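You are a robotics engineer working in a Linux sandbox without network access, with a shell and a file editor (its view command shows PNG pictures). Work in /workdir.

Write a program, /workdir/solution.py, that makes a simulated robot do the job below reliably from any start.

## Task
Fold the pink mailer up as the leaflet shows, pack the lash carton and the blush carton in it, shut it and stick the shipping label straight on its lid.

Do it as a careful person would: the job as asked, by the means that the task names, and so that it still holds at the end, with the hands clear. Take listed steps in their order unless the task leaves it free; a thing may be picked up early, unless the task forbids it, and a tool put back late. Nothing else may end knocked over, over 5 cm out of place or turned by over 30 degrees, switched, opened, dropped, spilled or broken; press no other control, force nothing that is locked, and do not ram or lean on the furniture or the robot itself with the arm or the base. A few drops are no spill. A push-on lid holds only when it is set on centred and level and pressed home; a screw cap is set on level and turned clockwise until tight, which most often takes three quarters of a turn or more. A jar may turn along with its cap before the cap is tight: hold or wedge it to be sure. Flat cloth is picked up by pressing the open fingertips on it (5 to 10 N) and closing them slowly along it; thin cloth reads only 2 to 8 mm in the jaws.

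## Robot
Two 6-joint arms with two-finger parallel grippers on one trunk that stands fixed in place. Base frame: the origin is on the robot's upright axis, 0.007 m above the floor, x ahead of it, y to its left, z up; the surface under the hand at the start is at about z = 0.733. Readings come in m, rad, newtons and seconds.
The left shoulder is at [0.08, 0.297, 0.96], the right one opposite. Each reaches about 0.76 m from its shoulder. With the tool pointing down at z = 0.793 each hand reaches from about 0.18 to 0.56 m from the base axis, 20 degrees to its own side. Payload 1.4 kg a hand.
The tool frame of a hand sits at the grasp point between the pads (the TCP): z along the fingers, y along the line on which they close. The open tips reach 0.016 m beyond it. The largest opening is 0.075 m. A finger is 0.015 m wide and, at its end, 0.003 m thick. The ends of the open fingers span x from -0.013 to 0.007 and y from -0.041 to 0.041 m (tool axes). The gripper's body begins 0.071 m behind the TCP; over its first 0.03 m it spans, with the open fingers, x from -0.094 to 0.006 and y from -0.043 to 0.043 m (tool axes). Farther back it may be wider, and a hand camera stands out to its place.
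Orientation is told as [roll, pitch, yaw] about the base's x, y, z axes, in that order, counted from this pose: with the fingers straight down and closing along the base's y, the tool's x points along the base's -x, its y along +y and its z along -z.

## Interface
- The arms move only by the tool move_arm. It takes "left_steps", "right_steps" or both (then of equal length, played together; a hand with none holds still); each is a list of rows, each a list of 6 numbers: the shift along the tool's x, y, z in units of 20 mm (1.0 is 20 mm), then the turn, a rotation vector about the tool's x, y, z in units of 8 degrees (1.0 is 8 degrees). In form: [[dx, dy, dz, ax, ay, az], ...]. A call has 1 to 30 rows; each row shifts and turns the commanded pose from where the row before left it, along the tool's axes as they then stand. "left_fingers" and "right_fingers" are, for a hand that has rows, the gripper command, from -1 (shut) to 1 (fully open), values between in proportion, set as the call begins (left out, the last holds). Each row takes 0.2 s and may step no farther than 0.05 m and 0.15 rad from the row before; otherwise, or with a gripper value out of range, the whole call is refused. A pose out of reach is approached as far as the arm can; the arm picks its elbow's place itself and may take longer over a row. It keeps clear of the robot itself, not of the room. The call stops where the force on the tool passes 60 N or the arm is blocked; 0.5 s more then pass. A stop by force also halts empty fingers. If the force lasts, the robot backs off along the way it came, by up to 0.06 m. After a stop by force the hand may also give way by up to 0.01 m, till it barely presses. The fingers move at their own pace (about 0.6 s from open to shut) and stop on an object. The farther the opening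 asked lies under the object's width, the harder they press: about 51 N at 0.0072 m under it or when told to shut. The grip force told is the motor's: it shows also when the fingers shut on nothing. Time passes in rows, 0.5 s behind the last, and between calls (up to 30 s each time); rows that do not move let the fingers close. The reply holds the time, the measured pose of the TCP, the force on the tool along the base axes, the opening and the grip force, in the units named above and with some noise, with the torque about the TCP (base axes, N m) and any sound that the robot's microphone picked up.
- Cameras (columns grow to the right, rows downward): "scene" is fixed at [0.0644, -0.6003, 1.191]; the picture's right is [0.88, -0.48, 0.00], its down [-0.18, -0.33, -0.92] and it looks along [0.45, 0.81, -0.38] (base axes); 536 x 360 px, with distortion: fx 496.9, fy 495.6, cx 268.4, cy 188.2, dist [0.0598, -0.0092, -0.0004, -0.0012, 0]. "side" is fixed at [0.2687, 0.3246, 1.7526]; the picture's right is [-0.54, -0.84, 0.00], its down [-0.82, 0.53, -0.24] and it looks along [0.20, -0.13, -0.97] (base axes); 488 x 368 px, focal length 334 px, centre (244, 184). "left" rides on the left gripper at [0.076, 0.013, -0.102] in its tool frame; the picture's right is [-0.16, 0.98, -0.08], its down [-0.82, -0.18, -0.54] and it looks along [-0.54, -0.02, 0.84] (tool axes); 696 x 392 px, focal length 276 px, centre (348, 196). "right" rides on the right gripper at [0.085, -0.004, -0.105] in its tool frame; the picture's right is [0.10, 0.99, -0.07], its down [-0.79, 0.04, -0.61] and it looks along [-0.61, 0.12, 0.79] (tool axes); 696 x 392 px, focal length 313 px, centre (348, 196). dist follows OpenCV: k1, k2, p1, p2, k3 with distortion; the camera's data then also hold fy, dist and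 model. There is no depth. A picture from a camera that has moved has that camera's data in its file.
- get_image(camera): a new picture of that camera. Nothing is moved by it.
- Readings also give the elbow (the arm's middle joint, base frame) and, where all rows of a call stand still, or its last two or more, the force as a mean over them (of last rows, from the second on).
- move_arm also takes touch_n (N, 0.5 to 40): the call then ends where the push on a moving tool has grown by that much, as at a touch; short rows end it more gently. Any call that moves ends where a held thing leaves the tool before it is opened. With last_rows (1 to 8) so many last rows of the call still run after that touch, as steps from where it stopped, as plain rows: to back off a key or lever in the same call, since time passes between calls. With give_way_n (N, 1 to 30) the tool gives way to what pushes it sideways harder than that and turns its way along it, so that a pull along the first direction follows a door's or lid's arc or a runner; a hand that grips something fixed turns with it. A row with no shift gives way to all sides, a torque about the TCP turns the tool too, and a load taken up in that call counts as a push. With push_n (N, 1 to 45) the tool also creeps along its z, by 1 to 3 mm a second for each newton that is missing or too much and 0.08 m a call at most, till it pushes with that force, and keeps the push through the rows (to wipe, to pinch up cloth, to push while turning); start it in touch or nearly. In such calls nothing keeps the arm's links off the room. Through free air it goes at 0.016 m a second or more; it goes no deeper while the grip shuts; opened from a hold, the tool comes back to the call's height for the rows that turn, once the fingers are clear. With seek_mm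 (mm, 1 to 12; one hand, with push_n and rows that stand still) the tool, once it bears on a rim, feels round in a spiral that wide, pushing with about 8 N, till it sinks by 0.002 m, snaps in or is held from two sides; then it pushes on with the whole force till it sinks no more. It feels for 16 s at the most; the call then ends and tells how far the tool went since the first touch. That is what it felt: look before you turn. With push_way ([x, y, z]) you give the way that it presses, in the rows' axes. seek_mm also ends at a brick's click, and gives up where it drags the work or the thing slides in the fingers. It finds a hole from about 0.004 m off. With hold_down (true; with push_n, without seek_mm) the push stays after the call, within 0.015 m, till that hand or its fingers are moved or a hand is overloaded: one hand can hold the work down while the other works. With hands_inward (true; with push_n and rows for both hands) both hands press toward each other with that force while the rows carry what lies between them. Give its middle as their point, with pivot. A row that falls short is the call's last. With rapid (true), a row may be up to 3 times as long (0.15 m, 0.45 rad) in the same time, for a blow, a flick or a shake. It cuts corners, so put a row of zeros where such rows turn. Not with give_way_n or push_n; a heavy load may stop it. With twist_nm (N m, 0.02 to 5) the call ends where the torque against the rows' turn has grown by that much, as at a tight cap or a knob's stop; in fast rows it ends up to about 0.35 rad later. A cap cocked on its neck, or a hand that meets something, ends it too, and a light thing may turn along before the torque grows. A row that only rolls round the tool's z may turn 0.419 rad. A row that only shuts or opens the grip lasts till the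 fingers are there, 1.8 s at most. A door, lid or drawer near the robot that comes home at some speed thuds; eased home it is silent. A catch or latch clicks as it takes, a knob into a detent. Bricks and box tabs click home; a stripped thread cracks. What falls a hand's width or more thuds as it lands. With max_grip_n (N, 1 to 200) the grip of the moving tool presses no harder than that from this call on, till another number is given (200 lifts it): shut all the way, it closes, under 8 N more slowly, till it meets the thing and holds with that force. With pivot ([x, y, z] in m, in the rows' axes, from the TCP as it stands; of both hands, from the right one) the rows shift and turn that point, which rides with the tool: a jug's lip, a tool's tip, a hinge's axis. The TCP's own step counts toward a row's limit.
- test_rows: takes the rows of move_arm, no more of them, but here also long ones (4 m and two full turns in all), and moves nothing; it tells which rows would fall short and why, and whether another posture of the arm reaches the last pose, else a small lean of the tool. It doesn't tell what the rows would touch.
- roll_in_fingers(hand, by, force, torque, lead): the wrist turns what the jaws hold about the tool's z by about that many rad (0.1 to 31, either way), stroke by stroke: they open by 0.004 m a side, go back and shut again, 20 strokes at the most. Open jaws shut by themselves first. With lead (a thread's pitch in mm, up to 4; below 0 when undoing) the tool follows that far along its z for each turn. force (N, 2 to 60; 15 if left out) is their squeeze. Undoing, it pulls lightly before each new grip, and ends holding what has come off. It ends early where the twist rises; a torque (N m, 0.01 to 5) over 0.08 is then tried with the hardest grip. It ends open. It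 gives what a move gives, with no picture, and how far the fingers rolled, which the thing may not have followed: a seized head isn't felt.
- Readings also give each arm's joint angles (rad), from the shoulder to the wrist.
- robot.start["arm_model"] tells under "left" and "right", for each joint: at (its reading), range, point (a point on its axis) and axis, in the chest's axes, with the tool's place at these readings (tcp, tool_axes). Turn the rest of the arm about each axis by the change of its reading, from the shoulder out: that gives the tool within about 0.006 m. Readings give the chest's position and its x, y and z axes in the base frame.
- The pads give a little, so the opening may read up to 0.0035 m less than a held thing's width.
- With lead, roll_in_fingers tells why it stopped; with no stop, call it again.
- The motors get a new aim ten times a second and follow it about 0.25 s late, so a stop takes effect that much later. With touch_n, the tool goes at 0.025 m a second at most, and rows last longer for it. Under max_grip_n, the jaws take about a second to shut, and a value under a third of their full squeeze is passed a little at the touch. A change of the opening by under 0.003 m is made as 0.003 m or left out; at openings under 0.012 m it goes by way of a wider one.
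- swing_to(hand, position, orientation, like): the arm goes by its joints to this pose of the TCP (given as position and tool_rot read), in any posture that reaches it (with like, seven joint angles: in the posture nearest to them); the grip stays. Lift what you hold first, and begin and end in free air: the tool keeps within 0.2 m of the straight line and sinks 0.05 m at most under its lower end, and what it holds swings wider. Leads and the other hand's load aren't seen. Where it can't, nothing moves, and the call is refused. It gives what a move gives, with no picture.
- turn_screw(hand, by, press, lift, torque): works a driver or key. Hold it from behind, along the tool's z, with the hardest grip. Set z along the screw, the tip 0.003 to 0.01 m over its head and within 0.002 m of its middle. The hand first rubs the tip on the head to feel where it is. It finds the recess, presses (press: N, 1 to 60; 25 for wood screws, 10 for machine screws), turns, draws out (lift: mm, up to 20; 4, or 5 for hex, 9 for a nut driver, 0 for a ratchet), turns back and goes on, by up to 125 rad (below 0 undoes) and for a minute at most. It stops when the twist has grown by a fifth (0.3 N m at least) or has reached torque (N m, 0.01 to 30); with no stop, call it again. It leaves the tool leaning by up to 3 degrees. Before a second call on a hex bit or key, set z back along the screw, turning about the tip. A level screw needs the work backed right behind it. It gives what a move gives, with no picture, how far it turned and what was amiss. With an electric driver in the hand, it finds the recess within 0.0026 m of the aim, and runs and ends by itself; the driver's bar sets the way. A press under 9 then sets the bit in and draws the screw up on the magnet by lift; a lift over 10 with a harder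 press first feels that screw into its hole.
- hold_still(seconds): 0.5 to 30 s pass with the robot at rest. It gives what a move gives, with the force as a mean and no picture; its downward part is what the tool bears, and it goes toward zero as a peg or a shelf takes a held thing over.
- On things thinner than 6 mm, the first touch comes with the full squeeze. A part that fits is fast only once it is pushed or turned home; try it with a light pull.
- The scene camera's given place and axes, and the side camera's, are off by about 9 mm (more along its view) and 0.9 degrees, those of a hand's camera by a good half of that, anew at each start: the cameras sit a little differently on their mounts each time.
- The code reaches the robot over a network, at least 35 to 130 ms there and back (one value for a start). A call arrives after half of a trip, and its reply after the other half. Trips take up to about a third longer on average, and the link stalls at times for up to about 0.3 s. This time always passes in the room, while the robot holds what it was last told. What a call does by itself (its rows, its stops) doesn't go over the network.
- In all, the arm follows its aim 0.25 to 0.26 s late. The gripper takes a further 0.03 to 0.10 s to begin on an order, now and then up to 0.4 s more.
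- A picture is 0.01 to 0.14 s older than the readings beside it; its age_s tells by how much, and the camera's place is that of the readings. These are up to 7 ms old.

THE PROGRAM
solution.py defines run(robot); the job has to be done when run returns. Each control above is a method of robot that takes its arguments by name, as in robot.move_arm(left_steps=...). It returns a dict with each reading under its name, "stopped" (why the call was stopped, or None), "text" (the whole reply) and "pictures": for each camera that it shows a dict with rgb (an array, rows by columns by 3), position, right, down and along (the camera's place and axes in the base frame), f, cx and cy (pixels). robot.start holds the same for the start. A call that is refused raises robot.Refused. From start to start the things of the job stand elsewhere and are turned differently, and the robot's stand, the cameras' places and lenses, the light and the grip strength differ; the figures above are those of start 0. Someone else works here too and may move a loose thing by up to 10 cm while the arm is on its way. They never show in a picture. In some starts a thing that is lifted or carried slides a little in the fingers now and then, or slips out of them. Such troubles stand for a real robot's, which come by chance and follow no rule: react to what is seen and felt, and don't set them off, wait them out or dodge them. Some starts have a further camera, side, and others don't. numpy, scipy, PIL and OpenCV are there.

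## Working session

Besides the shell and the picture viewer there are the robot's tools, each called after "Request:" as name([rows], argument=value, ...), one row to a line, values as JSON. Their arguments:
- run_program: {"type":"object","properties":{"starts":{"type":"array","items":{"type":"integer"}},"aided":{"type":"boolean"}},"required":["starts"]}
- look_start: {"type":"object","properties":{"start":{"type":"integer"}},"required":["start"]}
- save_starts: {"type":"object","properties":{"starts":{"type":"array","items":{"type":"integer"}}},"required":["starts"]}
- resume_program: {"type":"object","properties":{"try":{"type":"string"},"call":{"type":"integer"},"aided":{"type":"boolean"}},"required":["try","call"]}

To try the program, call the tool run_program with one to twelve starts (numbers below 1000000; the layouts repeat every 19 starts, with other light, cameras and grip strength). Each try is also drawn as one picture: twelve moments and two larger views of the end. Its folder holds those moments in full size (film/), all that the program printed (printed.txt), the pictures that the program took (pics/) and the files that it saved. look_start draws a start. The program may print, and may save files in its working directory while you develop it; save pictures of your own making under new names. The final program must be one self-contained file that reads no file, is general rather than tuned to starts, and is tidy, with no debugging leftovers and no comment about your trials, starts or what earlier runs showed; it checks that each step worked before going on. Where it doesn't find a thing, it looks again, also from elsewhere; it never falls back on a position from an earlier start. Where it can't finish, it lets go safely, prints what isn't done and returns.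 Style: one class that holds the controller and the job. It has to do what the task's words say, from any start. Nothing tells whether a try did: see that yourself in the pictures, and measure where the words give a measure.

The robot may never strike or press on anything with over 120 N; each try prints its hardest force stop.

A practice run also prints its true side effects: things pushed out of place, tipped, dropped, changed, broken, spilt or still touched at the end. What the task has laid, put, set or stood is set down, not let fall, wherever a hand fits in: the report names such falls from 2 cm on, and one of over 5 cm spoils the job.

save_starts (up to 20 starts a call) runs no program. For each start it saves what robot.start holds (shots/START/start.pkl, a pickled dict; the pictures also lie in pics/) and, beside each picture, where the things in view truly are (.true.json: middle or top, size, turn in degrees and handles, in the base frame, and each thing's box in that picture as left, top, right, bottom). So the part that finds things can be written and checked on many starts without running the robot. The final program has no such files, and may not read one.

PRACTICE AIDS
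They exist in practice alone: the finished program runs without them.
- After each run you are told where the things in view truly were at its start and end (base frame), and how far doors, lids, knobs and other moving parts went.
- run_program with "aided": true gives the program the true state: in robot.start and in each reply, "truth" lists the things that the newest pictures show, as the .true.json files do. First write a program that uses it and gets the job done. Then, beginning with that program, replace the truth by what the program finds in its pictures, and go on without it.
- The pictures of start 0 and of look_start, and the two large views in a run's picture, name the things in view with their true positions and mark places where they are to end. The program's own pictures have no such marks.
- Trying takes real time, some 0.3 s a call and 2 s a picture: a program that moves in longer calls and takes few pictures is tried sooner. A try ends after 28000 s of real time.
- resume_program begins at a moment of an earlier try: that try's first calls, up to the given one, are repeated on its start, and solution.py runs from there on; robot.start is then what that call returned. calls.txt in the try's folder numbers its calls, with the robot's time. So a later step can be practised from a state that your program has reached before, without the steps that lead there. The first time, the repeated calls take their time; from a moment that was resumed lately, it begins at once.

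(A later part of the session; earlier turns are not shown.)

```bash
cd /workdir && python3 - <<'E'
s=open('src/f_lid.py').read()
s=s.replace("""        self.leave_front_wall(OTHER[hand]); status(self, "free", hand)\n""","")
s=s.replace("""        lid, tuck = self.angles["lid"], self.angles["tuck"]
""","""        other, lid, tuck = OTHER[hand], self.angles["lid"], self.angles["tuck"]
        behind = lambda x=-55, y=64.5, z=40, push=0: self.near(other, (x, y, z), slant(42, 0), push=(0, -push, 0))
        self.move(fingers={other: 0}, speed=200, **{other: [behind(-150, 75, 80), behind(y=75), behind()]})
        self.settle(other); status(self, "behind", other)
""")
s=s.replace("on_tuck(6, 88, 5, 6, 2.2)]}); status(self, 88, hand)","on_tuck(6, 88, 5, 6, 2.2)], other: [behind(), behind(), behind(push=0.8)]}); status(self, 88, hand)")
s=s.replace("on_tuck(5, 118, -10, 6.5, 3)]})","on_tuck(5, 118, -10, 6.5, 3)], other: [behind(push=1.2)]})")
s=s.replace("[on_lid(10, -10, 42, 3)] * 2}","[on_lid(10, -10, 42, 3)] * 2, other: [behind()]}")
open('src/f_lid.py','w').write(s)
s=open('dev/e10.py').read()
a,b=s.index("    yield 'rwing'"),s.index("def make_tray")
s=s[:a]+s[a:b].replace("'left'","'X'").replace("'right'","'left'").replace("'X'","'right'").replace("'rwing'","'wing1'").replace("'lwing'","'wing2'").replace(",j.let_go('right',(-90,0,0))","")+s[b:]
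open('dev/e10.py','w').write(s)
E
./m.sh ridges n=9 k=2 x=438 y=6 yaw=-90 | ./g.sh | grep -v "| $"
for o in "" "mut=.22 err=2 seed=1 jf=2.5" "crease=1.25 muc=.35 err=2 seed=2" "crease=.8 muc=.6 err=2 seed=3"; do echo "# $o"; ./m.sh wing2 n=9 k=2 x=438 y=6 yaw=-90 nokeep=1 $o | ./g.sh | sed 's/ [lr]lw=9.//g; s/ w0.0//g' | tail -n 13 | grep -v "held\|took\|\] 72\|\] 50\|shut\|over"; done
```

```text
[5 33.2] 90 l[-91 48 117] F[-4 6 -1] w66.0 box[-1 2 1] 0 tilt1 llw=95 | L.fing>left_wing:1 R.j5>tuck:0
[16 55.4] 90 r[ 91 49 117] F[ 5 6 -1] w66.0 box[2 2 1] -1 tilt1 llw=96 rlw=96 | R.fing>right_wing:1 L.j5>tuck:1
took 3 s
# 
[10 79.8] behind l[-38 94 105] F[-5 -1 18] w7.9 box[-28 143 42] 51 tilt38 tf=45 | 
[14 84.4] 88 r[ 31 33 151] F[ 2 -6 -2] w66.0 box[-25 141 36] 52 tilt36 tf=45 | 
[15 85.5] bent r[ 33 48 119] F[ 5 -16 -5] w66.0 box[-25 140 35] 52 tilt36 tf=45 BENT{'r': 2} | 
[16 86.4] grip r[ 28 26 129] F[-3 10 3] w42.0 box[-24 140 34] 52 tilt36 tf=45 | 
[18 89.8] 68 r[ 29 -35 60] F[1 2 3] w42.0 box[-22 139 32] 53 tilt35 tf=44 | 
[19 91.5] 70 r[ 28 -49 70] F[ 1 -5 -0] w47.0 box[-22 139 32] 53 tilt35 tf=44 | 
[23 102.0] off r[ 22 -54 125] F[ 1 -1 -2] w70.0 box[-22 139 32] 53 tilt35 tf=44 | 
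# mut=.22 err=2 seed=1 jf=2.5
[15 85.1] 88 r[ 30 32 150] F[ 3 -11 -4] w66.0 box[-24 147 33] 52 tilt34 tf=46 | 
[16 86.2] bent r[ 33 48 117] F[ 9 -30 -9] w66.0 box[-24 146 31] 52 tilt34 tf=46 BENT{'r': 2} | 
[17 87.1] grip r[ 31 29 126] F[-6 20 5] w42.0 box[-23 146 31] 52 tilt34 tf=46 | 
[19 90.5] 68 r[ 30 -33 60] F[1 3 5] w42.0 box[-22 145 32] 53 tilt34 tf=45 | 
[20 92.2] 70 r[ 28 -49 70] F[ 2 -8 -0] w47.0 box[-22 145 32] 53 tilt34 tf=45 | 
[24 102.7] off r[ 24 -54 121] F[ 1 -1 -3] w70.0 box[-21 144 32] 54 tilt35 tf=44 | 
# crease=1.25 muc=.35 err=2 seed=2
[10 79.8] behind l[-38 94 105] F[-5 -0 18] w7.8 box[-30 143 42] 51 tilt38 tf=45 | 
[14 84.4] 88 r[ 31 33 151] F[ 2 -7 -2] w66.0 box[-27 140 37] 52 tilt36 tf=45 | 
[15 85.5] bent r[ 34 48 118] F[ 6 -19 -6] w66.0 box[-26 140 35] 52 tilt36 tf=45 BENT{'r': 2} | 
[16 86.4] grip r[ 28 26 129] F[-3 12 3] w42.0 box[-26 140 34] 52 tilt36 tf=45 | 
[18 89.8] 68 r[ 29 -35 60] F[1 2 3] w42.0 box[-24 139 32] 53 tilt35 tf=44 | 
[19 91.5] 70 r[ 28 -49 70] F[ 1 -5 -0] w47.0 box[-24 139 32] 53 tilt35 tf=44 | 
[23 102.0] off r[ 22 -54 124] F[ 1 -1 -2] w70.0 box[-23 138 32] 54 tilt35 tf=44 | 
# crease=.8 muc=.6 err=2 seed=3
[14 84.4] 88 r[ 31 33 151] F[ 2 -6 -2] w66.0 box[-30 138 36] 51 tilt36 tf=45 | 
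[15 85.5] bent r[ 33 48 118] F[ 6 -18 -6] w66.0 box[-30 138 34] 51 tilt35 tf=45 BENT{'r': 2} | 
[16 86.4] grip r[ 28 26 129] F[-3 11 3] w42.0 box[-29 138 34] 52 tilt36 tf=45 | 
[18 89.8] 68 r[ 29 -35 60] F[1 2 3] w42.0 box[-27 137 32] 52 tilt35 tf=44 | 
[19 91.5] 70 r[ 28 -49 70] F[ 1 -5 -0] w47.0 box[-27 137 32] 52 tilt35 tf=44 | 
[23 102.0] off r[ 22 -54 125] F[ 1 -1 -2] w70.0 box[-27 136 32] 53 tilt35 tf=44 | 
```

```bash
cd /workdir && sed -i "s/lambda:j.fold_tuck('right')/lambda:(j.fold_tuck('right'),j.leave_front_wall('left'))/" dev/e10.py
for o in "" "mut=.22 err=2 seed=1 jf=2.5" "crease=1.25 muc=.35 err=2 seed=2" "crease=.8 muc=.6 err=2 seed=3"; do echo "# $o"; ./m.sh wing2 n=9 k=2 x=438 y=6 yaw=-90 nokeep=1 $o | ./g.sh | sed 's/ [lr]lw=9.//g; s/ w0.0//g' | tail -n 13 | grep "behind\|bent\|grip\|\] 68\|off"; done
```

```text
# 
[10 80.4] behind l[-55 65 39] F[ 0 7 -0]  tf=46 | 
[15 86.1] bent r[ 23 45 143] F[ 8 -20 -0] w66.2  l=9 tf=128 | 
[16 87.0] grip r[ 24 26 142] F[-4 10 7] w42.1  l=8 tf=123 | 
[18 90.4] 68 r[ 23 -23 78] F[0 2 6] w42.7 box[-1 -0 0] 0 l=65 tf=127 | 
[23 102.6] off r[ 22 -54 124] F[ 1 -0 -2] w70.0 box[ 0 -2 0] 0 l=92 tf=88 | 
# mut=.22 err=2 seed=1 jf=2.5
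[11 81.1] behind l[-55 64 40] F[-0 8 -1]  tf=47 | 
[17 87.5] bent r[ 25 45 146] F[ 14 -36 -5] w66.2 box[-0 -2 0] 1 l=9 tf=131 | 
[18 88.4] grip r[ 26 26 139] F[-7 18 9] w42.1 box[ 1 -1 0] 0 l=7 tf=128 | 
[20 91.8] 68 r[ 25 -18 82] F[1 3 9] w42.6 box[-1 -1 0] 0 l=60 tf=134 | 
[25 104.0] off r[ 24 -54 121] F[ 1 -1 -3] w70.0 box[ 1 -7 0] -1 l=91 tf=89 | 
# crease=1.25 muc=.35 err=2 seed=2
[10 80.4] behind l[-55 65 39] F[ 0 6 -0] box[ 0 -1 0] 0 tf=46 | 
[15 86.1] bent r[ 23 44 152] F[ 10 -25 0] w66.2 box[-0 -1 0] 0 l=8 tf=124 | 
[16 87.0] grip r[ 23 26 151] F[-3 11 10] w42.1 box[-0 -1 0] 0 l=9 tf=122 | 
[18 90.4] 68 r[ 21 -20 85] F[1 0 8] w42.8 box[-2 1 0] 0 l=59 tf=132 | 
[23 102.6] off r[ 22 -54 124] F[ 1 -1 -2] w70.0 box[-0 -0 0] 1 l=90 tf=90 | 
# crease=.8 muc=.6 err=2 seed=3
[11 80.9] behind l[-55 64 39] F[-0 5 -1] box[ 1 -4 0] 2 tf=43 | 
[16 86.8] bent r[ 26 47 140] F[ 6 -12 2] w66.1 box[ 1 -4 0] 2 l=7 tf=135 | 
[17 87.7] grip r[ 26 26 138] F[-4 8 5] w42.2 box[ 1 -4 0] 2 l=6 tf=128 | 
[19 91.1] 68 r[ 26 -21 76] F[0 2 6] w42.6 box[-1 -4 0] 2 l=65 tf=132 | 
[24 103.3] off r[ 22 -53 124] F[ 1 -0 -2] w70.0 box[-1 -7 0] 2 l=92 tf=88 | 
```

```bash
cd /workdir && sed -i 's/on_tuck(5, 118, -10, 6.5, 3)/on_tuck(5, 112, -8, 6.5, 3)/; s/on_tuck(5, 103, -3/on_tuck(5, 100, -3/; s/fingers={hand: 42}/fingers={hand: 44}/; s/, 42, 4) for/, 44, 5) for/; s/, 42, 4.5) for/, 44, 5) for/; s/on_lid(10, -10, 42, 3)/on_lid(10, -10, 44, 3)/; s/hand: 47}/hand: 48}/; s/12, 47, 4.5/12, 48, 4.5/' src/f_lid.py && ./b.sh 1 && sed -i "s/j.shut_lid('right')/j.shut_lid('left')/" solution.py
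```

```text
(no output)
```

Request:
resume_program(try="077_start9", call=189, aided=true)

```text
start 9: the program ran to its end; ended at 366 s after 17 calls; force stops 0; side effects: none; picture: runs/078_start9/film.png
truly, at the start (base frame, m): pink mailer middle [0.439, 0.037, 0.74], turned -90.0 degrees; lash carton middle [0.579, 0.375, 0.748], turned 176.0 degrees; pink mailer inside top [0.443, 0.037, 0.742], turned -90.0 degrees; blush carton middle [0.628, 0.262, 0.748], turned -131.0 degrees; shipping label middle [0.562, -0.211, 0.814], turned -124.0 degrees; pink mailer right front ear middle [0.353, -0.083, 0.74], turned to -0.0 degrees (shut 90.0, open 0.0); pink mailer right outer wall middle [0.44, -0.093, 0.74], turned to -0.0 degrees (shut 90.0, open 0.0); pink mailer right wall top middle [0.44, -0.128, 0.74], turned to 0.0 degrees (shut 90.0, open 0.0); pink mailer right inner wall middle [0.44, -0.162, 0.74], turned to 0.0 degrees (shut 90.0, open 0.0); pink mailer front wall middle [0.352, 0.037, 0.74], turned to 0.0 degrees (shut 90.0, open 0.0); pink mailer right back ear middle [0.526, -0.083, 0.74], turned to 0.0 degrees (shut 90.0, open 0.0); pink mailer back wall middle [0.528, 0.037, 0.74], turned to -0.0 degrees (shut 90.0, open 0.0); pink mailer left front ear middle [0.353, 0.157, 0.74], turned to -0.0 degrees (shut 90.0, open 0.0); label feeder middle [0.596, -0.234, 0.776], turned -124.0 degrees; pink mailer left outer wall middle [0.439, 0.167, 0.74], turned to -0.0 degrees (shut 90.0, open 0.0); pink mailer right lid wing middle [0.614, -0.073, 0.74], turned to 0.0 degrees (shut 90.0, open 0.0)
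truly, at the end (base frame, m): pink mailer middle [0.44, -0.002, 0.74], turned -94.0 degrees; lash carton middle [0.579, 0.375, 0.748], turned 176.0 degrees; blush carton middle [0.628, 0.262, 0.748], turned -131.0 degrees; shipping label middle [0.562, -0.211, 0.814], turned -124.0 degrees; pink mailer right back ear middle [0.464, -0.099, 0.77], turned to 89.5 degrees (shut 90.0, open 0.0); pink mailer back wall middle [0.496, -0.006, 0.772], turned to 90.9 degrees (shut 90.0, open 0.0); pink mailer right lid wing middle [0.435, -0.087, 0.778], turned to 95.4 degrees (shut 90.0, open 0.0); pink mailer right wall top middle [0.433, -0.097, 0.804], turned to 88.0 degrees (shut 90.0, open 0.0); pink mailer right inner wall middle [0.433, -0.093, 0.773], turned to 91.4 degrees (shut 90.0, open 0.0); pink mailer right outer wall middle [0.433, -0.1, 0.772], turned to 89.6 degrees (shut 90.0, open 0.0); pink mailer lid middle [0.44, -0.002, 0.801], turned to 91.5 degrees (shut 90.0, open 0.0); pink mailer front wall middle [0.383, 0.002, 0.772], turned to 89.4 degrees (shut 90.0, open 0.0); pink mailer tuck flap middle [0.386, 0.002, 0.771], turned to 88.1 degrees (shut 90.0, open 0.0); pink mailer left wall top middle [0.446, 0.093, 0.804], turned to 86.7 degrees (shut 90.0, open 0.0); pink mailer left lid wing middle [0.447, 0.082, 0.778], turned to 95.6 degrees (shut 90.0, open 0.0); pink mailer left inner wall middle [0.446, 0.089, 0.773], turned to 92.7 degrees (shut 90.0, open 0.0)
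truly, parts that move: pink mailer right front ear turns from 90 (shut) to 0 (open) degrees: -0 at the start, -0 to -0 on the way, -0 at the end; pink mailer right outer wall turns from 90 (shut) to 0 (open) degrees: -0 at the start, -0 to 89.6 on the way, 89.6 at the end; pink mailer right wall top turns from 90 (shut) to 0 (open) degrees: 0 at the start, 0 to 88 on the way, 88 at the end; pink mailer right inner wall turns from 90 (shut) to 0 (open) degrees: 0 at the start, 0 to 91.5 on the way, 91.4 at the end; pink mailer front wall turns from 90 (shut) to 0 (open) degrees: 0 at the start, 0 to 90.5 on the way, 89.4 at the end; pink mailer right back ear turns from 90 (shut) to 0 (open) degrees: 0 at the start, 0 to 89.5 on the way, 89.5 at the end; pink mailer back wall turns from 90 (shut) to 0 (open) degrees: -0 at the start, -0 to 91.2 on the way, 90.9 at the end; pink mailer left front ear turns from 90 (shut) to 0 (open) degrees: -0 at the start, -0 to -0 on the way, -0 at the end
```

```bash
cd /workdir && ./last.sh | ./g.sh | sed 's/ w0.0//g'
```

```text
## runs/078_start9
resumed /workdir/runs/077_start9/state_189_tuck.pkl
[192 340.6] behind r[55 64 40] F[ 1 -1 -0] box[-1 -3 0] -1 llw=96 rlw=97 tf=44
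[194 343.1] over l[-19 65 228] F[-2 -2 -1] w66.1 box[-1 -3 0] -1 llw=96 rlw=97 tf=44
[195 345.1] 88 l[-22 35 172] F[-3 -8 2] w66.1 box[-1 -3 0] -1 llw=96 l=11 rlw=97 tf=96
[196 346.3] bent l[-20 32 151] F[-3 -9 4] w66.4 box[-1 -1 1] -1 llw=96 l=18 rlw=97 tf=116
[197 347.5] grip l[-22 22 142] F[-5 -8 -0] w44.4 box[-3 3 0] -5 bw=91 llw=96 l=15 rlw=95 tf=118
[198 349.7] 50 l[-24 -18 94] F[1 2 3] w44.7 box[-3 4 0] -5 llw=96 l=58 rlw=95 tf=120
   ! 199 351.6 ['stopped in row 4 (left hand): the held thing left the tool; the commanded pose is now the measured one']
[200 352.4] 68 l[-17 -22 83] F[0 0 7] w44.2 box[ 5 10 1] -7 llw=96 l=66 rlw=95 tf=116
[201 354.2] 70 l[-18 -40 75] F[-4 -5 2] w48.3 box[ 2 -3 0] -6 llw=96 l=81 rlw=95 tf=98
[202 355.2] 72 l[-21 -48 79] F[-1 -1 2] w70.3 box[-0 -4 0] -5 llw=96 l=82 rlw=95 tf=97
[203 356.4] shut l[-18 -49 62] F[-0 1 11] w70.1 box[-0 -2 0] -5 llw=96 l=92 rlw=95 tf=88
[204 364.0] held l[-18 -49 62] F[-1 -2 12] w70.1 box[-0 -2 0] -5 llw=96 l=92 rlw=95 tf=88
[205 365.6] off l[-22 -55 122] F[ 1 0 -1] w70.1 box[ 1 -3 0] -5 llw=96 l=92 rlw=95 tf=88
== state 206 shut
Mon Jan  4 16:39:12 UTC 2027
```

```bash
cd /workdir; ls runs/078_start9/film runs/078_start9/pics | tail -30; python3 - <<'E'
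import json,glob
for n in (9,6,2):
  for f in glob.glob(f'/workdir/shots/{n}/pics/*.true.json'):
    d=json.load(open(f))
    for t in (d if isinstance(d,list) else d['things']):
        if 'label' in t['name']: print(n,f[-22:],t)
E
```

```text
runs/078_start9/film:
00_321s.png
01_321s.png
02_339s.png
03_339s.png
04_339s.png
05_339s.png
06_364s.png
07_364s.png
08_364s.png
09_364s.png
10_366s.png
11_366s.png

runs/078_start9/pics:
257_side.json
257_side.png
9 ics/000_side.true.json {'name': 'shipping label', 'centre': [0.562, -0.211, 0.814], 'size': [0.06, 0.085, 0.0], 'yaw': -124.0, 'tilt': 0, 'foot_top_z': [0.813, 0.815], 'box': [270, 91, 295, 121]}
9 ics/000_side.true.json {'name': 'label feeder', 'centre': [0.596, -0.234, 0.776], 'size': [0.12, 0.118, 0.075], 'yaw': -124.0, 'tilt': 0, 'foot_top_z': [0.739, 0.814], 'box': [254, 74, 299, 126]}
9 cs/000_scene.true.json {'name': 'shipping label', 'centre': [0.562, -0.211, 0.814], 'size': [0.06, 0.085, 0.0], 'yaw': -124.0, 'tilt': 0, 'foot_top_z': [0.813, 0.815], 'box': [367, 262, 439, 291]}
9 cs/000_scene.true.json {'name': 'label feeder', 'centre': [0.596, -0.234, 0.776], 'size': [0.12, 0.118, 0.075], 'yaw': -124.0, 'tilt': 0, 'foot_top_z': [0.739, 0.814], 'box': [383, 254, 494, 359]}
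9 cs/000_right.true.json {'name': 'shipping label', 'centre': [0.562, -0.211, 0.814], 'size': [0.06, 0.085, 0.0], 'yaw': -124.0, 'tilt': 0, 'foot_top_z': [0.813, 0.815], 'box': [286, 284, 306, 313]}
9 cs/000_right.true.json {'name': 'label feeder', 'centre': [0.596, -0.234, 0.776], 'size': [0.12, 0.118, 0.075], 'yaw': -124.0, 'tilt': 0, 'foot_top_z': [0.739, 0.814], 'box': [284, 262, 316, 339]}
9 ics/000_left.true.json {'name': 'shipping label', 'centre': [0.562, -0.211, 0.814], 'size': [0.06, 0.085, 0.0], 'yaw': -124.0, 'tilt': 0, 'foot_top_z': [0.813, 0.815]}
9 ics/000_left.true.json {'name': 'label feeder', 'centre': [0.596, -0.234, 0.776], 'size': [0.12, 0.118, 0.075], 'yaw': -124.0, 'tilt': 0, 'foot_top_z': [0.739, 0.814]}
6 ics/000_side.true.json {'name': 'shipping label', 'centre': [0.279, -0.461, 0.818], 'size': [0.06, 0.085, 0.0], 'yaw': -108.0, 'tilt': 0, 'foot_top_z': [0.818, 0.819], 'box': [264, 67, 294, 87]}
6 ics/000_side.true.json {'name': 'label feeder', 'centre': [0.317, -0.473, 0.781], 'size': [0.12, 0.118, 0.075], 'yaw': -108.0, 'tilt': 0, 'foot_top_z': [0.743, 0.818], 'box': [246, 53, 290, 91]}
6 cs/000_scene.true.json {'name': 'shipping label', 'centre': [0.279, -0.461, 0.818], 'size': [0.06, 0.085, 0.0], 'yaw': -108.0, 'tilt': 0, 'foot_top_z': [0.818, 0.819], 'box': [301, 291, 374, 335]}
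6 cs/000_scene.true.json {'name': 'label feeder', 'centre': [0.317, -0.473, 0.781], 'size': [0.12, 0.118, 0.075], 'yaw': -108.0, 'tilt': 0, 'foot_top_z': [0.743, 0.818], 'box': [311, 272, 422, 364]}
6 cs/000_right.true.json {'name': 'shipping label', 'centre': [0.279, -0.461, 0.818], 'size': [0.06, 0.085, 0.0], 'yaw': -108.0, 'tilt': 0, 'foot_top_z': [0.818, 0.819], 'box': [0, 0, 31, 32]}
6 cs/000_right.true.json {'name': 'label feeder', 'centre': [0.317, -0.473, 0.781], 'size': [0.12, 0.118, 0.075], 'yaw': -108.0, 'tilt': 0, 'foot_top_z': [0.743, 0.818], 'box': [0, 0, 137, 106]}
6 ics/000_left.true.json {'name': 'shipping label', 'centre': [0.279, -0.461, 0.818], 'size': [0.06, 0.085, 0.0], 'yaw': -108.0, 'tilt': 0, 'foot_top_z': [0.818, 0.819]}
6 ics/000_left.true.json {'name': 'label feeder', 'centre': [0.317, -0.473, 0.781], 'size': [0.12, 0.118, 0.075], 'yaw': -108.0, 'tilt': 0, 'foot_top_z': [0.743, 0.818]}
2 ics/000_side.true.json {'name': 'shipping label', 'centre': [0.435, -0.27, 0.81], 'size': [0.06, 0.085, 0.0], 'yaw': -135.0, 'tilt': 0, 'foot_top_z': [0.809, 0.81], 'box': [339, 258, 378, 284]}
2 ics/000_side.true.json {'name': 'label feeder', 'centre': [0.463, -0.299, 0.772], 'size': [0.12, 0.118, 0.075], 'yaw': -135.0, 'tilt': 0, 'foot_top_z': [0.734, 0.809], 'box': [344, 246, 403, 300]}
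2 cs/000_scene.true.json {'name': 'shipping label', 'centre': [0.435, -0.27, 0.81], 'size': [0.06, 0.085, 0.0], 'yaw': -135.0, 'tilt': 0, 'foot_top_z': [0.809, 0.81], 'box': [148, 253, 210, 294]}
2 cs/000_scene.true.json {'name': 'label feeder', 'centre': [0.463, -0.299, 0.772], 'size': [0.12, 0.118, 0.075], 'yaw': -135.0, 'tilt': 0, 'foot_top_z': [0.734, 0.809], 'box': [135, 256, 249, 367]}
2 cs/000_right.true.json {'name': 'shipping label', 'centre': [0.435, -0.27, 0.81], 'size': [0.06, 0.085, 0.0], 'yaw': -135.0, 'tilt': 0, 'foot_top_z': [0.809, 0.81], 'box': [494, 143, 602, 221]}
2 cs/000_right.true.json {'name': 'label feeder', 'centre': [0.463, -0.299, 0.772], 'size': [0.12, 0.118, 0.075], 'yaw': -135.0, 'tilt': 0, 'foot_top_z': [0.734, 0.809], 'box': [419, 102, 577, 243]}
2 ics/000_left.true.json {'name': 'shipping label', 'centre': [0.435, -0.27, 0.81], 'size': [0.06, 0.085, 0.0], 'yaw': -135.0, 'tilt': 0, 'foot_top_z': [0.809, 0.81], 'box': [7, 204, 56, 256]}
2 ics/000_left.true.json {'name': 'label feeder', 'centre': [0.463, -0.299, 0.772], 'size': [0.12, 0.118, 0.075], 'yaw': -135.0, 'tilt': 0, 'foot_top_z': [0.734, 0.809], 'box': [0, 180, 114, 278]}
```

View /workdir/runs/078_start9/film.png

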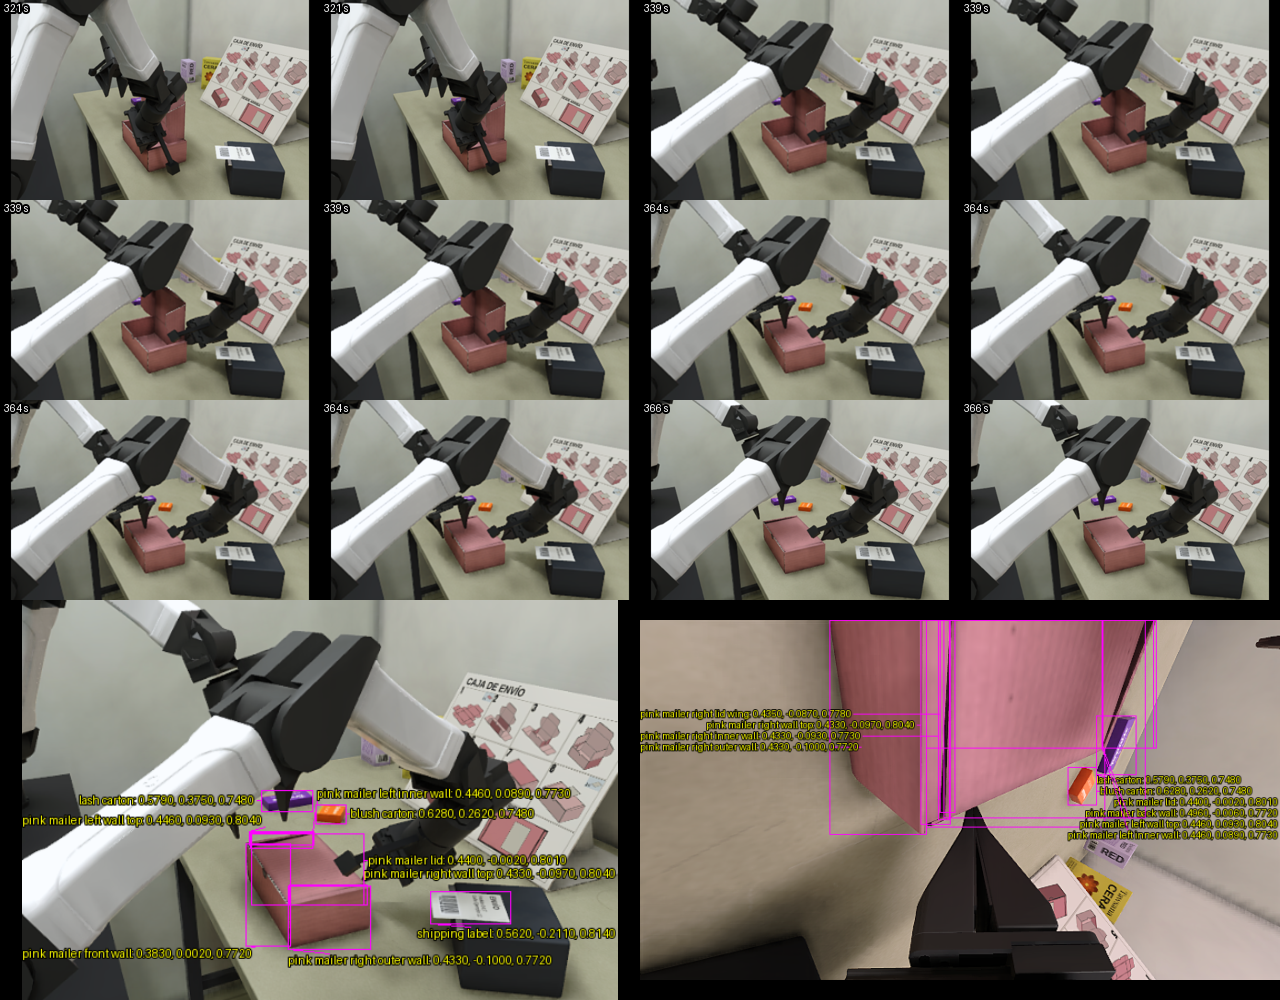

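```bash
cd /workdir && python3 - <<'E'
import json,glob,cv2,numpy as np,mont
ims=[];lab=[]
for n in range(19):
  for f in sorted(glob.glob(f'/workdir/shots/{n}/pics/*.true.json')):
    d=json.load(open(f))
    for t in (d if isinstance(d,list) else d['things']):
        if t['name']=='shipping label' and 'box' in t and ('scene' in f or 'right' in f):
            l,tp,r,b=t['box']
            if 'scene' in f: print(n,t['centre'],t['yaw'],t['size'])
            if (r-l)>62 and l>15 and tp>15 and len(ims)<12:
                im=cv2.imread(f.replace('.true.json','.png')); ims.append(im[tp-15:b+15,l-15:r+25]); lab.append(f'{n} {f[-15:-10]}')
mont.mont('v/lab.png',4,330,ims,lab)
E
```

```text
0 [0.472, -0.224, 0.808] -63.0 [0.06, 0.085, 0.0]
1 [0.455, -0.429, 0.825] -96.0 [0.06, 0.085, 0.0]
2 [0.435, -0.27, 0.81] -135.0 [0.06, 0.085, 0.0]
3 [0.482, -0.341, 0.805] -98.0 [0.06, 0.085, 0.0]
4 [0.52, -0.219, 0.816] -123.0 [0.06, 0.085, 0.0]
5 [0.467, -0.303, 0.81] -67.0 [0.06, 0.085, 0.0]
6 [0.279, -0.461, 0.818] -108.0 [0.06, 0.085, 0.0]
7 [0.464, -0.27, 0.817] -65.0 [0.06, 0.085, 0.0]
8 [0.562, -0.421, 0.812] -58.0 [0.06, 0.085, 0.0]
9 [0.562, -0.211, 0.814] -124.0 [0.06, 0.085, 0.0]
10 [0.512, -0.244, 0.823] -78.0 [0.06, 0.085, 0.0]
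11 [0.499, -0.273, 0.821] -63.0 [0.06, 0.085, 0.0]
12 [0.515, -0.459, 0.813] -136.0 [0.06, 0.085, 0.0]
13 [0.56, -0.177, 0.811] -73.0 [0.06, 0.085, 0.0]
14 [0.524, -0.24, 0.815] -49.0 [0.06, 0.085, 0.0]
15 [0.498, -0.21, 0.817] -74.0 [0.06, 0.085, 0.0]
16 [0.575, -0.238, 0.821] -74.0 [0.06, 0.085, 0.0]
17 [0.576, -0.304, 0.818] -112.0 [0.06, 0.085, 0.0]
18 [0.446, -0.536, 0.805] -91.0 [0.06, 0.085, 0.0]
```

View /workdir/v/lab.png

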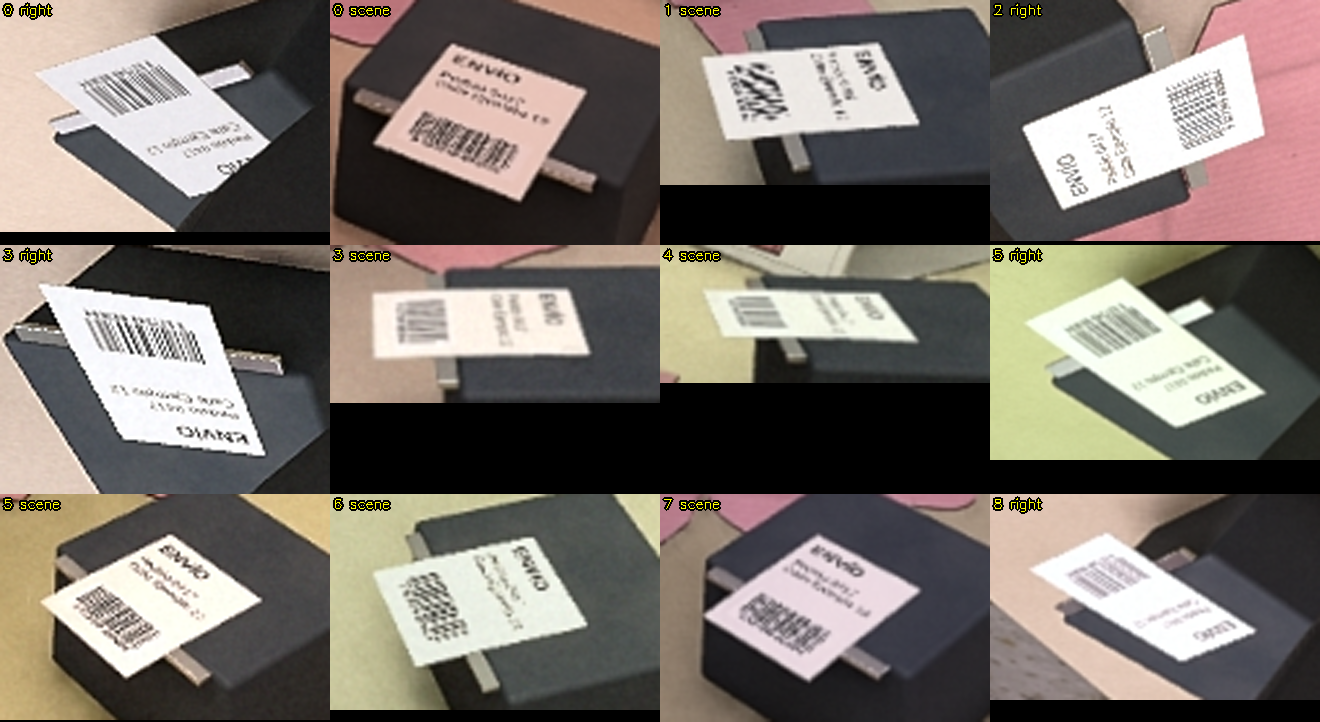

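```bash
cd /workdir && cat > t28.py <<'E'
from opt import *
import rep
def on_label(F,dip,rake,side,back=0,up=0,x=0):
    along=turn(0,-dip*DEG)@slant(90,90+rake); across=turn(0,-dip*DEG)@slant(90,rake)
    return spot(F,np.array([x,-29.5-back,up]),aimed(along,side*across))
def marg(h,T):
    q,m=arm_joints(h,T@pose(-TIP)); F=arm_frames(h,q); b=arm_balls(F)
    return min(m/DEG*2,body_gap(F)*.6,30)
for n in range(19):
    t=rep.layout(n)['shipping label']; F=level_pose(*np.array(t['centre'])*1e3,t['yaw']*DEG); L=level_pose(445,0,F[2,3]-9,-90*DEG); out=[]
    for dip in (8,15,25,35,45,55):
        best=max((min(marg('right',on_label(F,dip,r,s,b)[0]) for b in(0,25)).__round__(),r,s) if 0 else (round(min([marg('right',on_label(G,dip,r,s,b)[0]) for b in(0,25) for G in (F,L)])-abs(r)/20),r,s) for r in range(-40,41,10) for s in(-1,1))
        out.append(best)
    print(n,t['centre'][:2],t['yaw']+90,out)
E
python3 t28.py
```

```text
0 [0.472, -0.224] 27.0 [(-33, 10, -1), (-1, 10, -1), (18, 10, 1), (28, -30, 1), (30, -10, 1), (30, -10, 1)]
1 [0.455, -0.429] -6.0 [(-34, 30, 1), (2, 10, -1), (18, 20, 1), (28, -30, 1), (30, 0, 1), (30, 0, 1)]
2 [0.435, -0.27] -45.0 [(11, -10, 1), (16, -20, 1), (29, -20, 1), (30, 10, 1), (30, 10, 1), (30, 10, 1)]
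3 [0.482, -0.341] -8.0 [(-24, -30, 1), (15, -30, 1), (29, -20, 1), (30, -10, 1), (30, 10, 1), (30, 10, 1)]
4 [0.52, -0.219] -33.0 [(11, -10, 1), (23, -20, 1), (29, -20, 1), (30, 10, 1), (30, 10, 1), (30, 10, 1)]
5 [0.467, -0.303] 23.0 [(-23, 20, 1), (5, 0, -1), (17, 20, -1), (20, -30, 1), (25, -20, 1), (29, -20, 1)]
6 [0.279, -0.461] -18.0 [(-41, 10, -1), (-29, 30, -1), (-15, 40, -1), (-13, 40, -1), (-11, 40, -1), (-9, 40, -1)]
7 [0.464, -0.27] 25.0 [(-30, 10, -1), (2, 10, -1), (17, 20, -1), (21, -30, 1), (27, -10, 1), (29, -20, 1)]
8 [0.562, -0.421] 32.0 [(5, 0, 1), (11, -10, 1), (17, 20, -1), (6, 20, -1), (-2, 20, -1), (-8, 20, -1)]
9 [0.562, -0.211] -34.0 [(11, -10, 1), (23, -20, 1), (29, -20, 1), (30, 10, 1), (30, 10, 1), (30, 10, 1)]
10 [0.512, -0.244] 12.0 [(-27, -30, 1), (4, -30, 1), (29, -20, 1), (30, 10, 1), (30, 10, 1), (30, 10, 1)]
11 [0.499, -0.273] 27.0 [(-12, 20, 1), (9, 0, -1), (22, 0, 1), (29, -20, 1), (29, -20, 1), (29, -20, 1)]
12 [0.515, -0.459] -46.0 [(11, -10, 1), (23, -20, 1), (29, -20, 1), (30, 10, 1), (30, 10, 1), (30, 10, 1)]
13 [0.56, -0.177] 17.0 [(-14, -30, 1), (21, -30, 1), (29, -20, 1), (30, 10, 1), (30, 10, 1), (30, 10, 1)]
14 [0.524, -0.24] 41.0 [(2, 10, 1), (8, 0, 1), (17, 20, -1), (21, -30, 1), (15, -30, 1), (9, -30, 1)]
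15 [0.498, -0.21] 16.0 [(-31, -30, 1), (0, -30, 1), (29, -20, 1), (30, 10, 1), (30, 10, 1), (30, 10, 1)]
16 [0.575, -0.238] 16.0 [(-15, -30, 1), (16, -30, 1), (29, -20, 1), (30, 10, 1), (30, 10, 1), (30, 10, 1)]
17 [0.576, -0.304] -22.0 [(11, -10, 1), (23, -20, 1), (29, -20, 1), (30, 10, 1), (30, 10, 1), (30, 10, 1)]
18 [0.446, -0.536] -1.0 [(-11, 0, -1), (8, 0, -1), (17, 20, -1), (27, -30, 1), (22, -30, 1), (11, -20, 1)]
```

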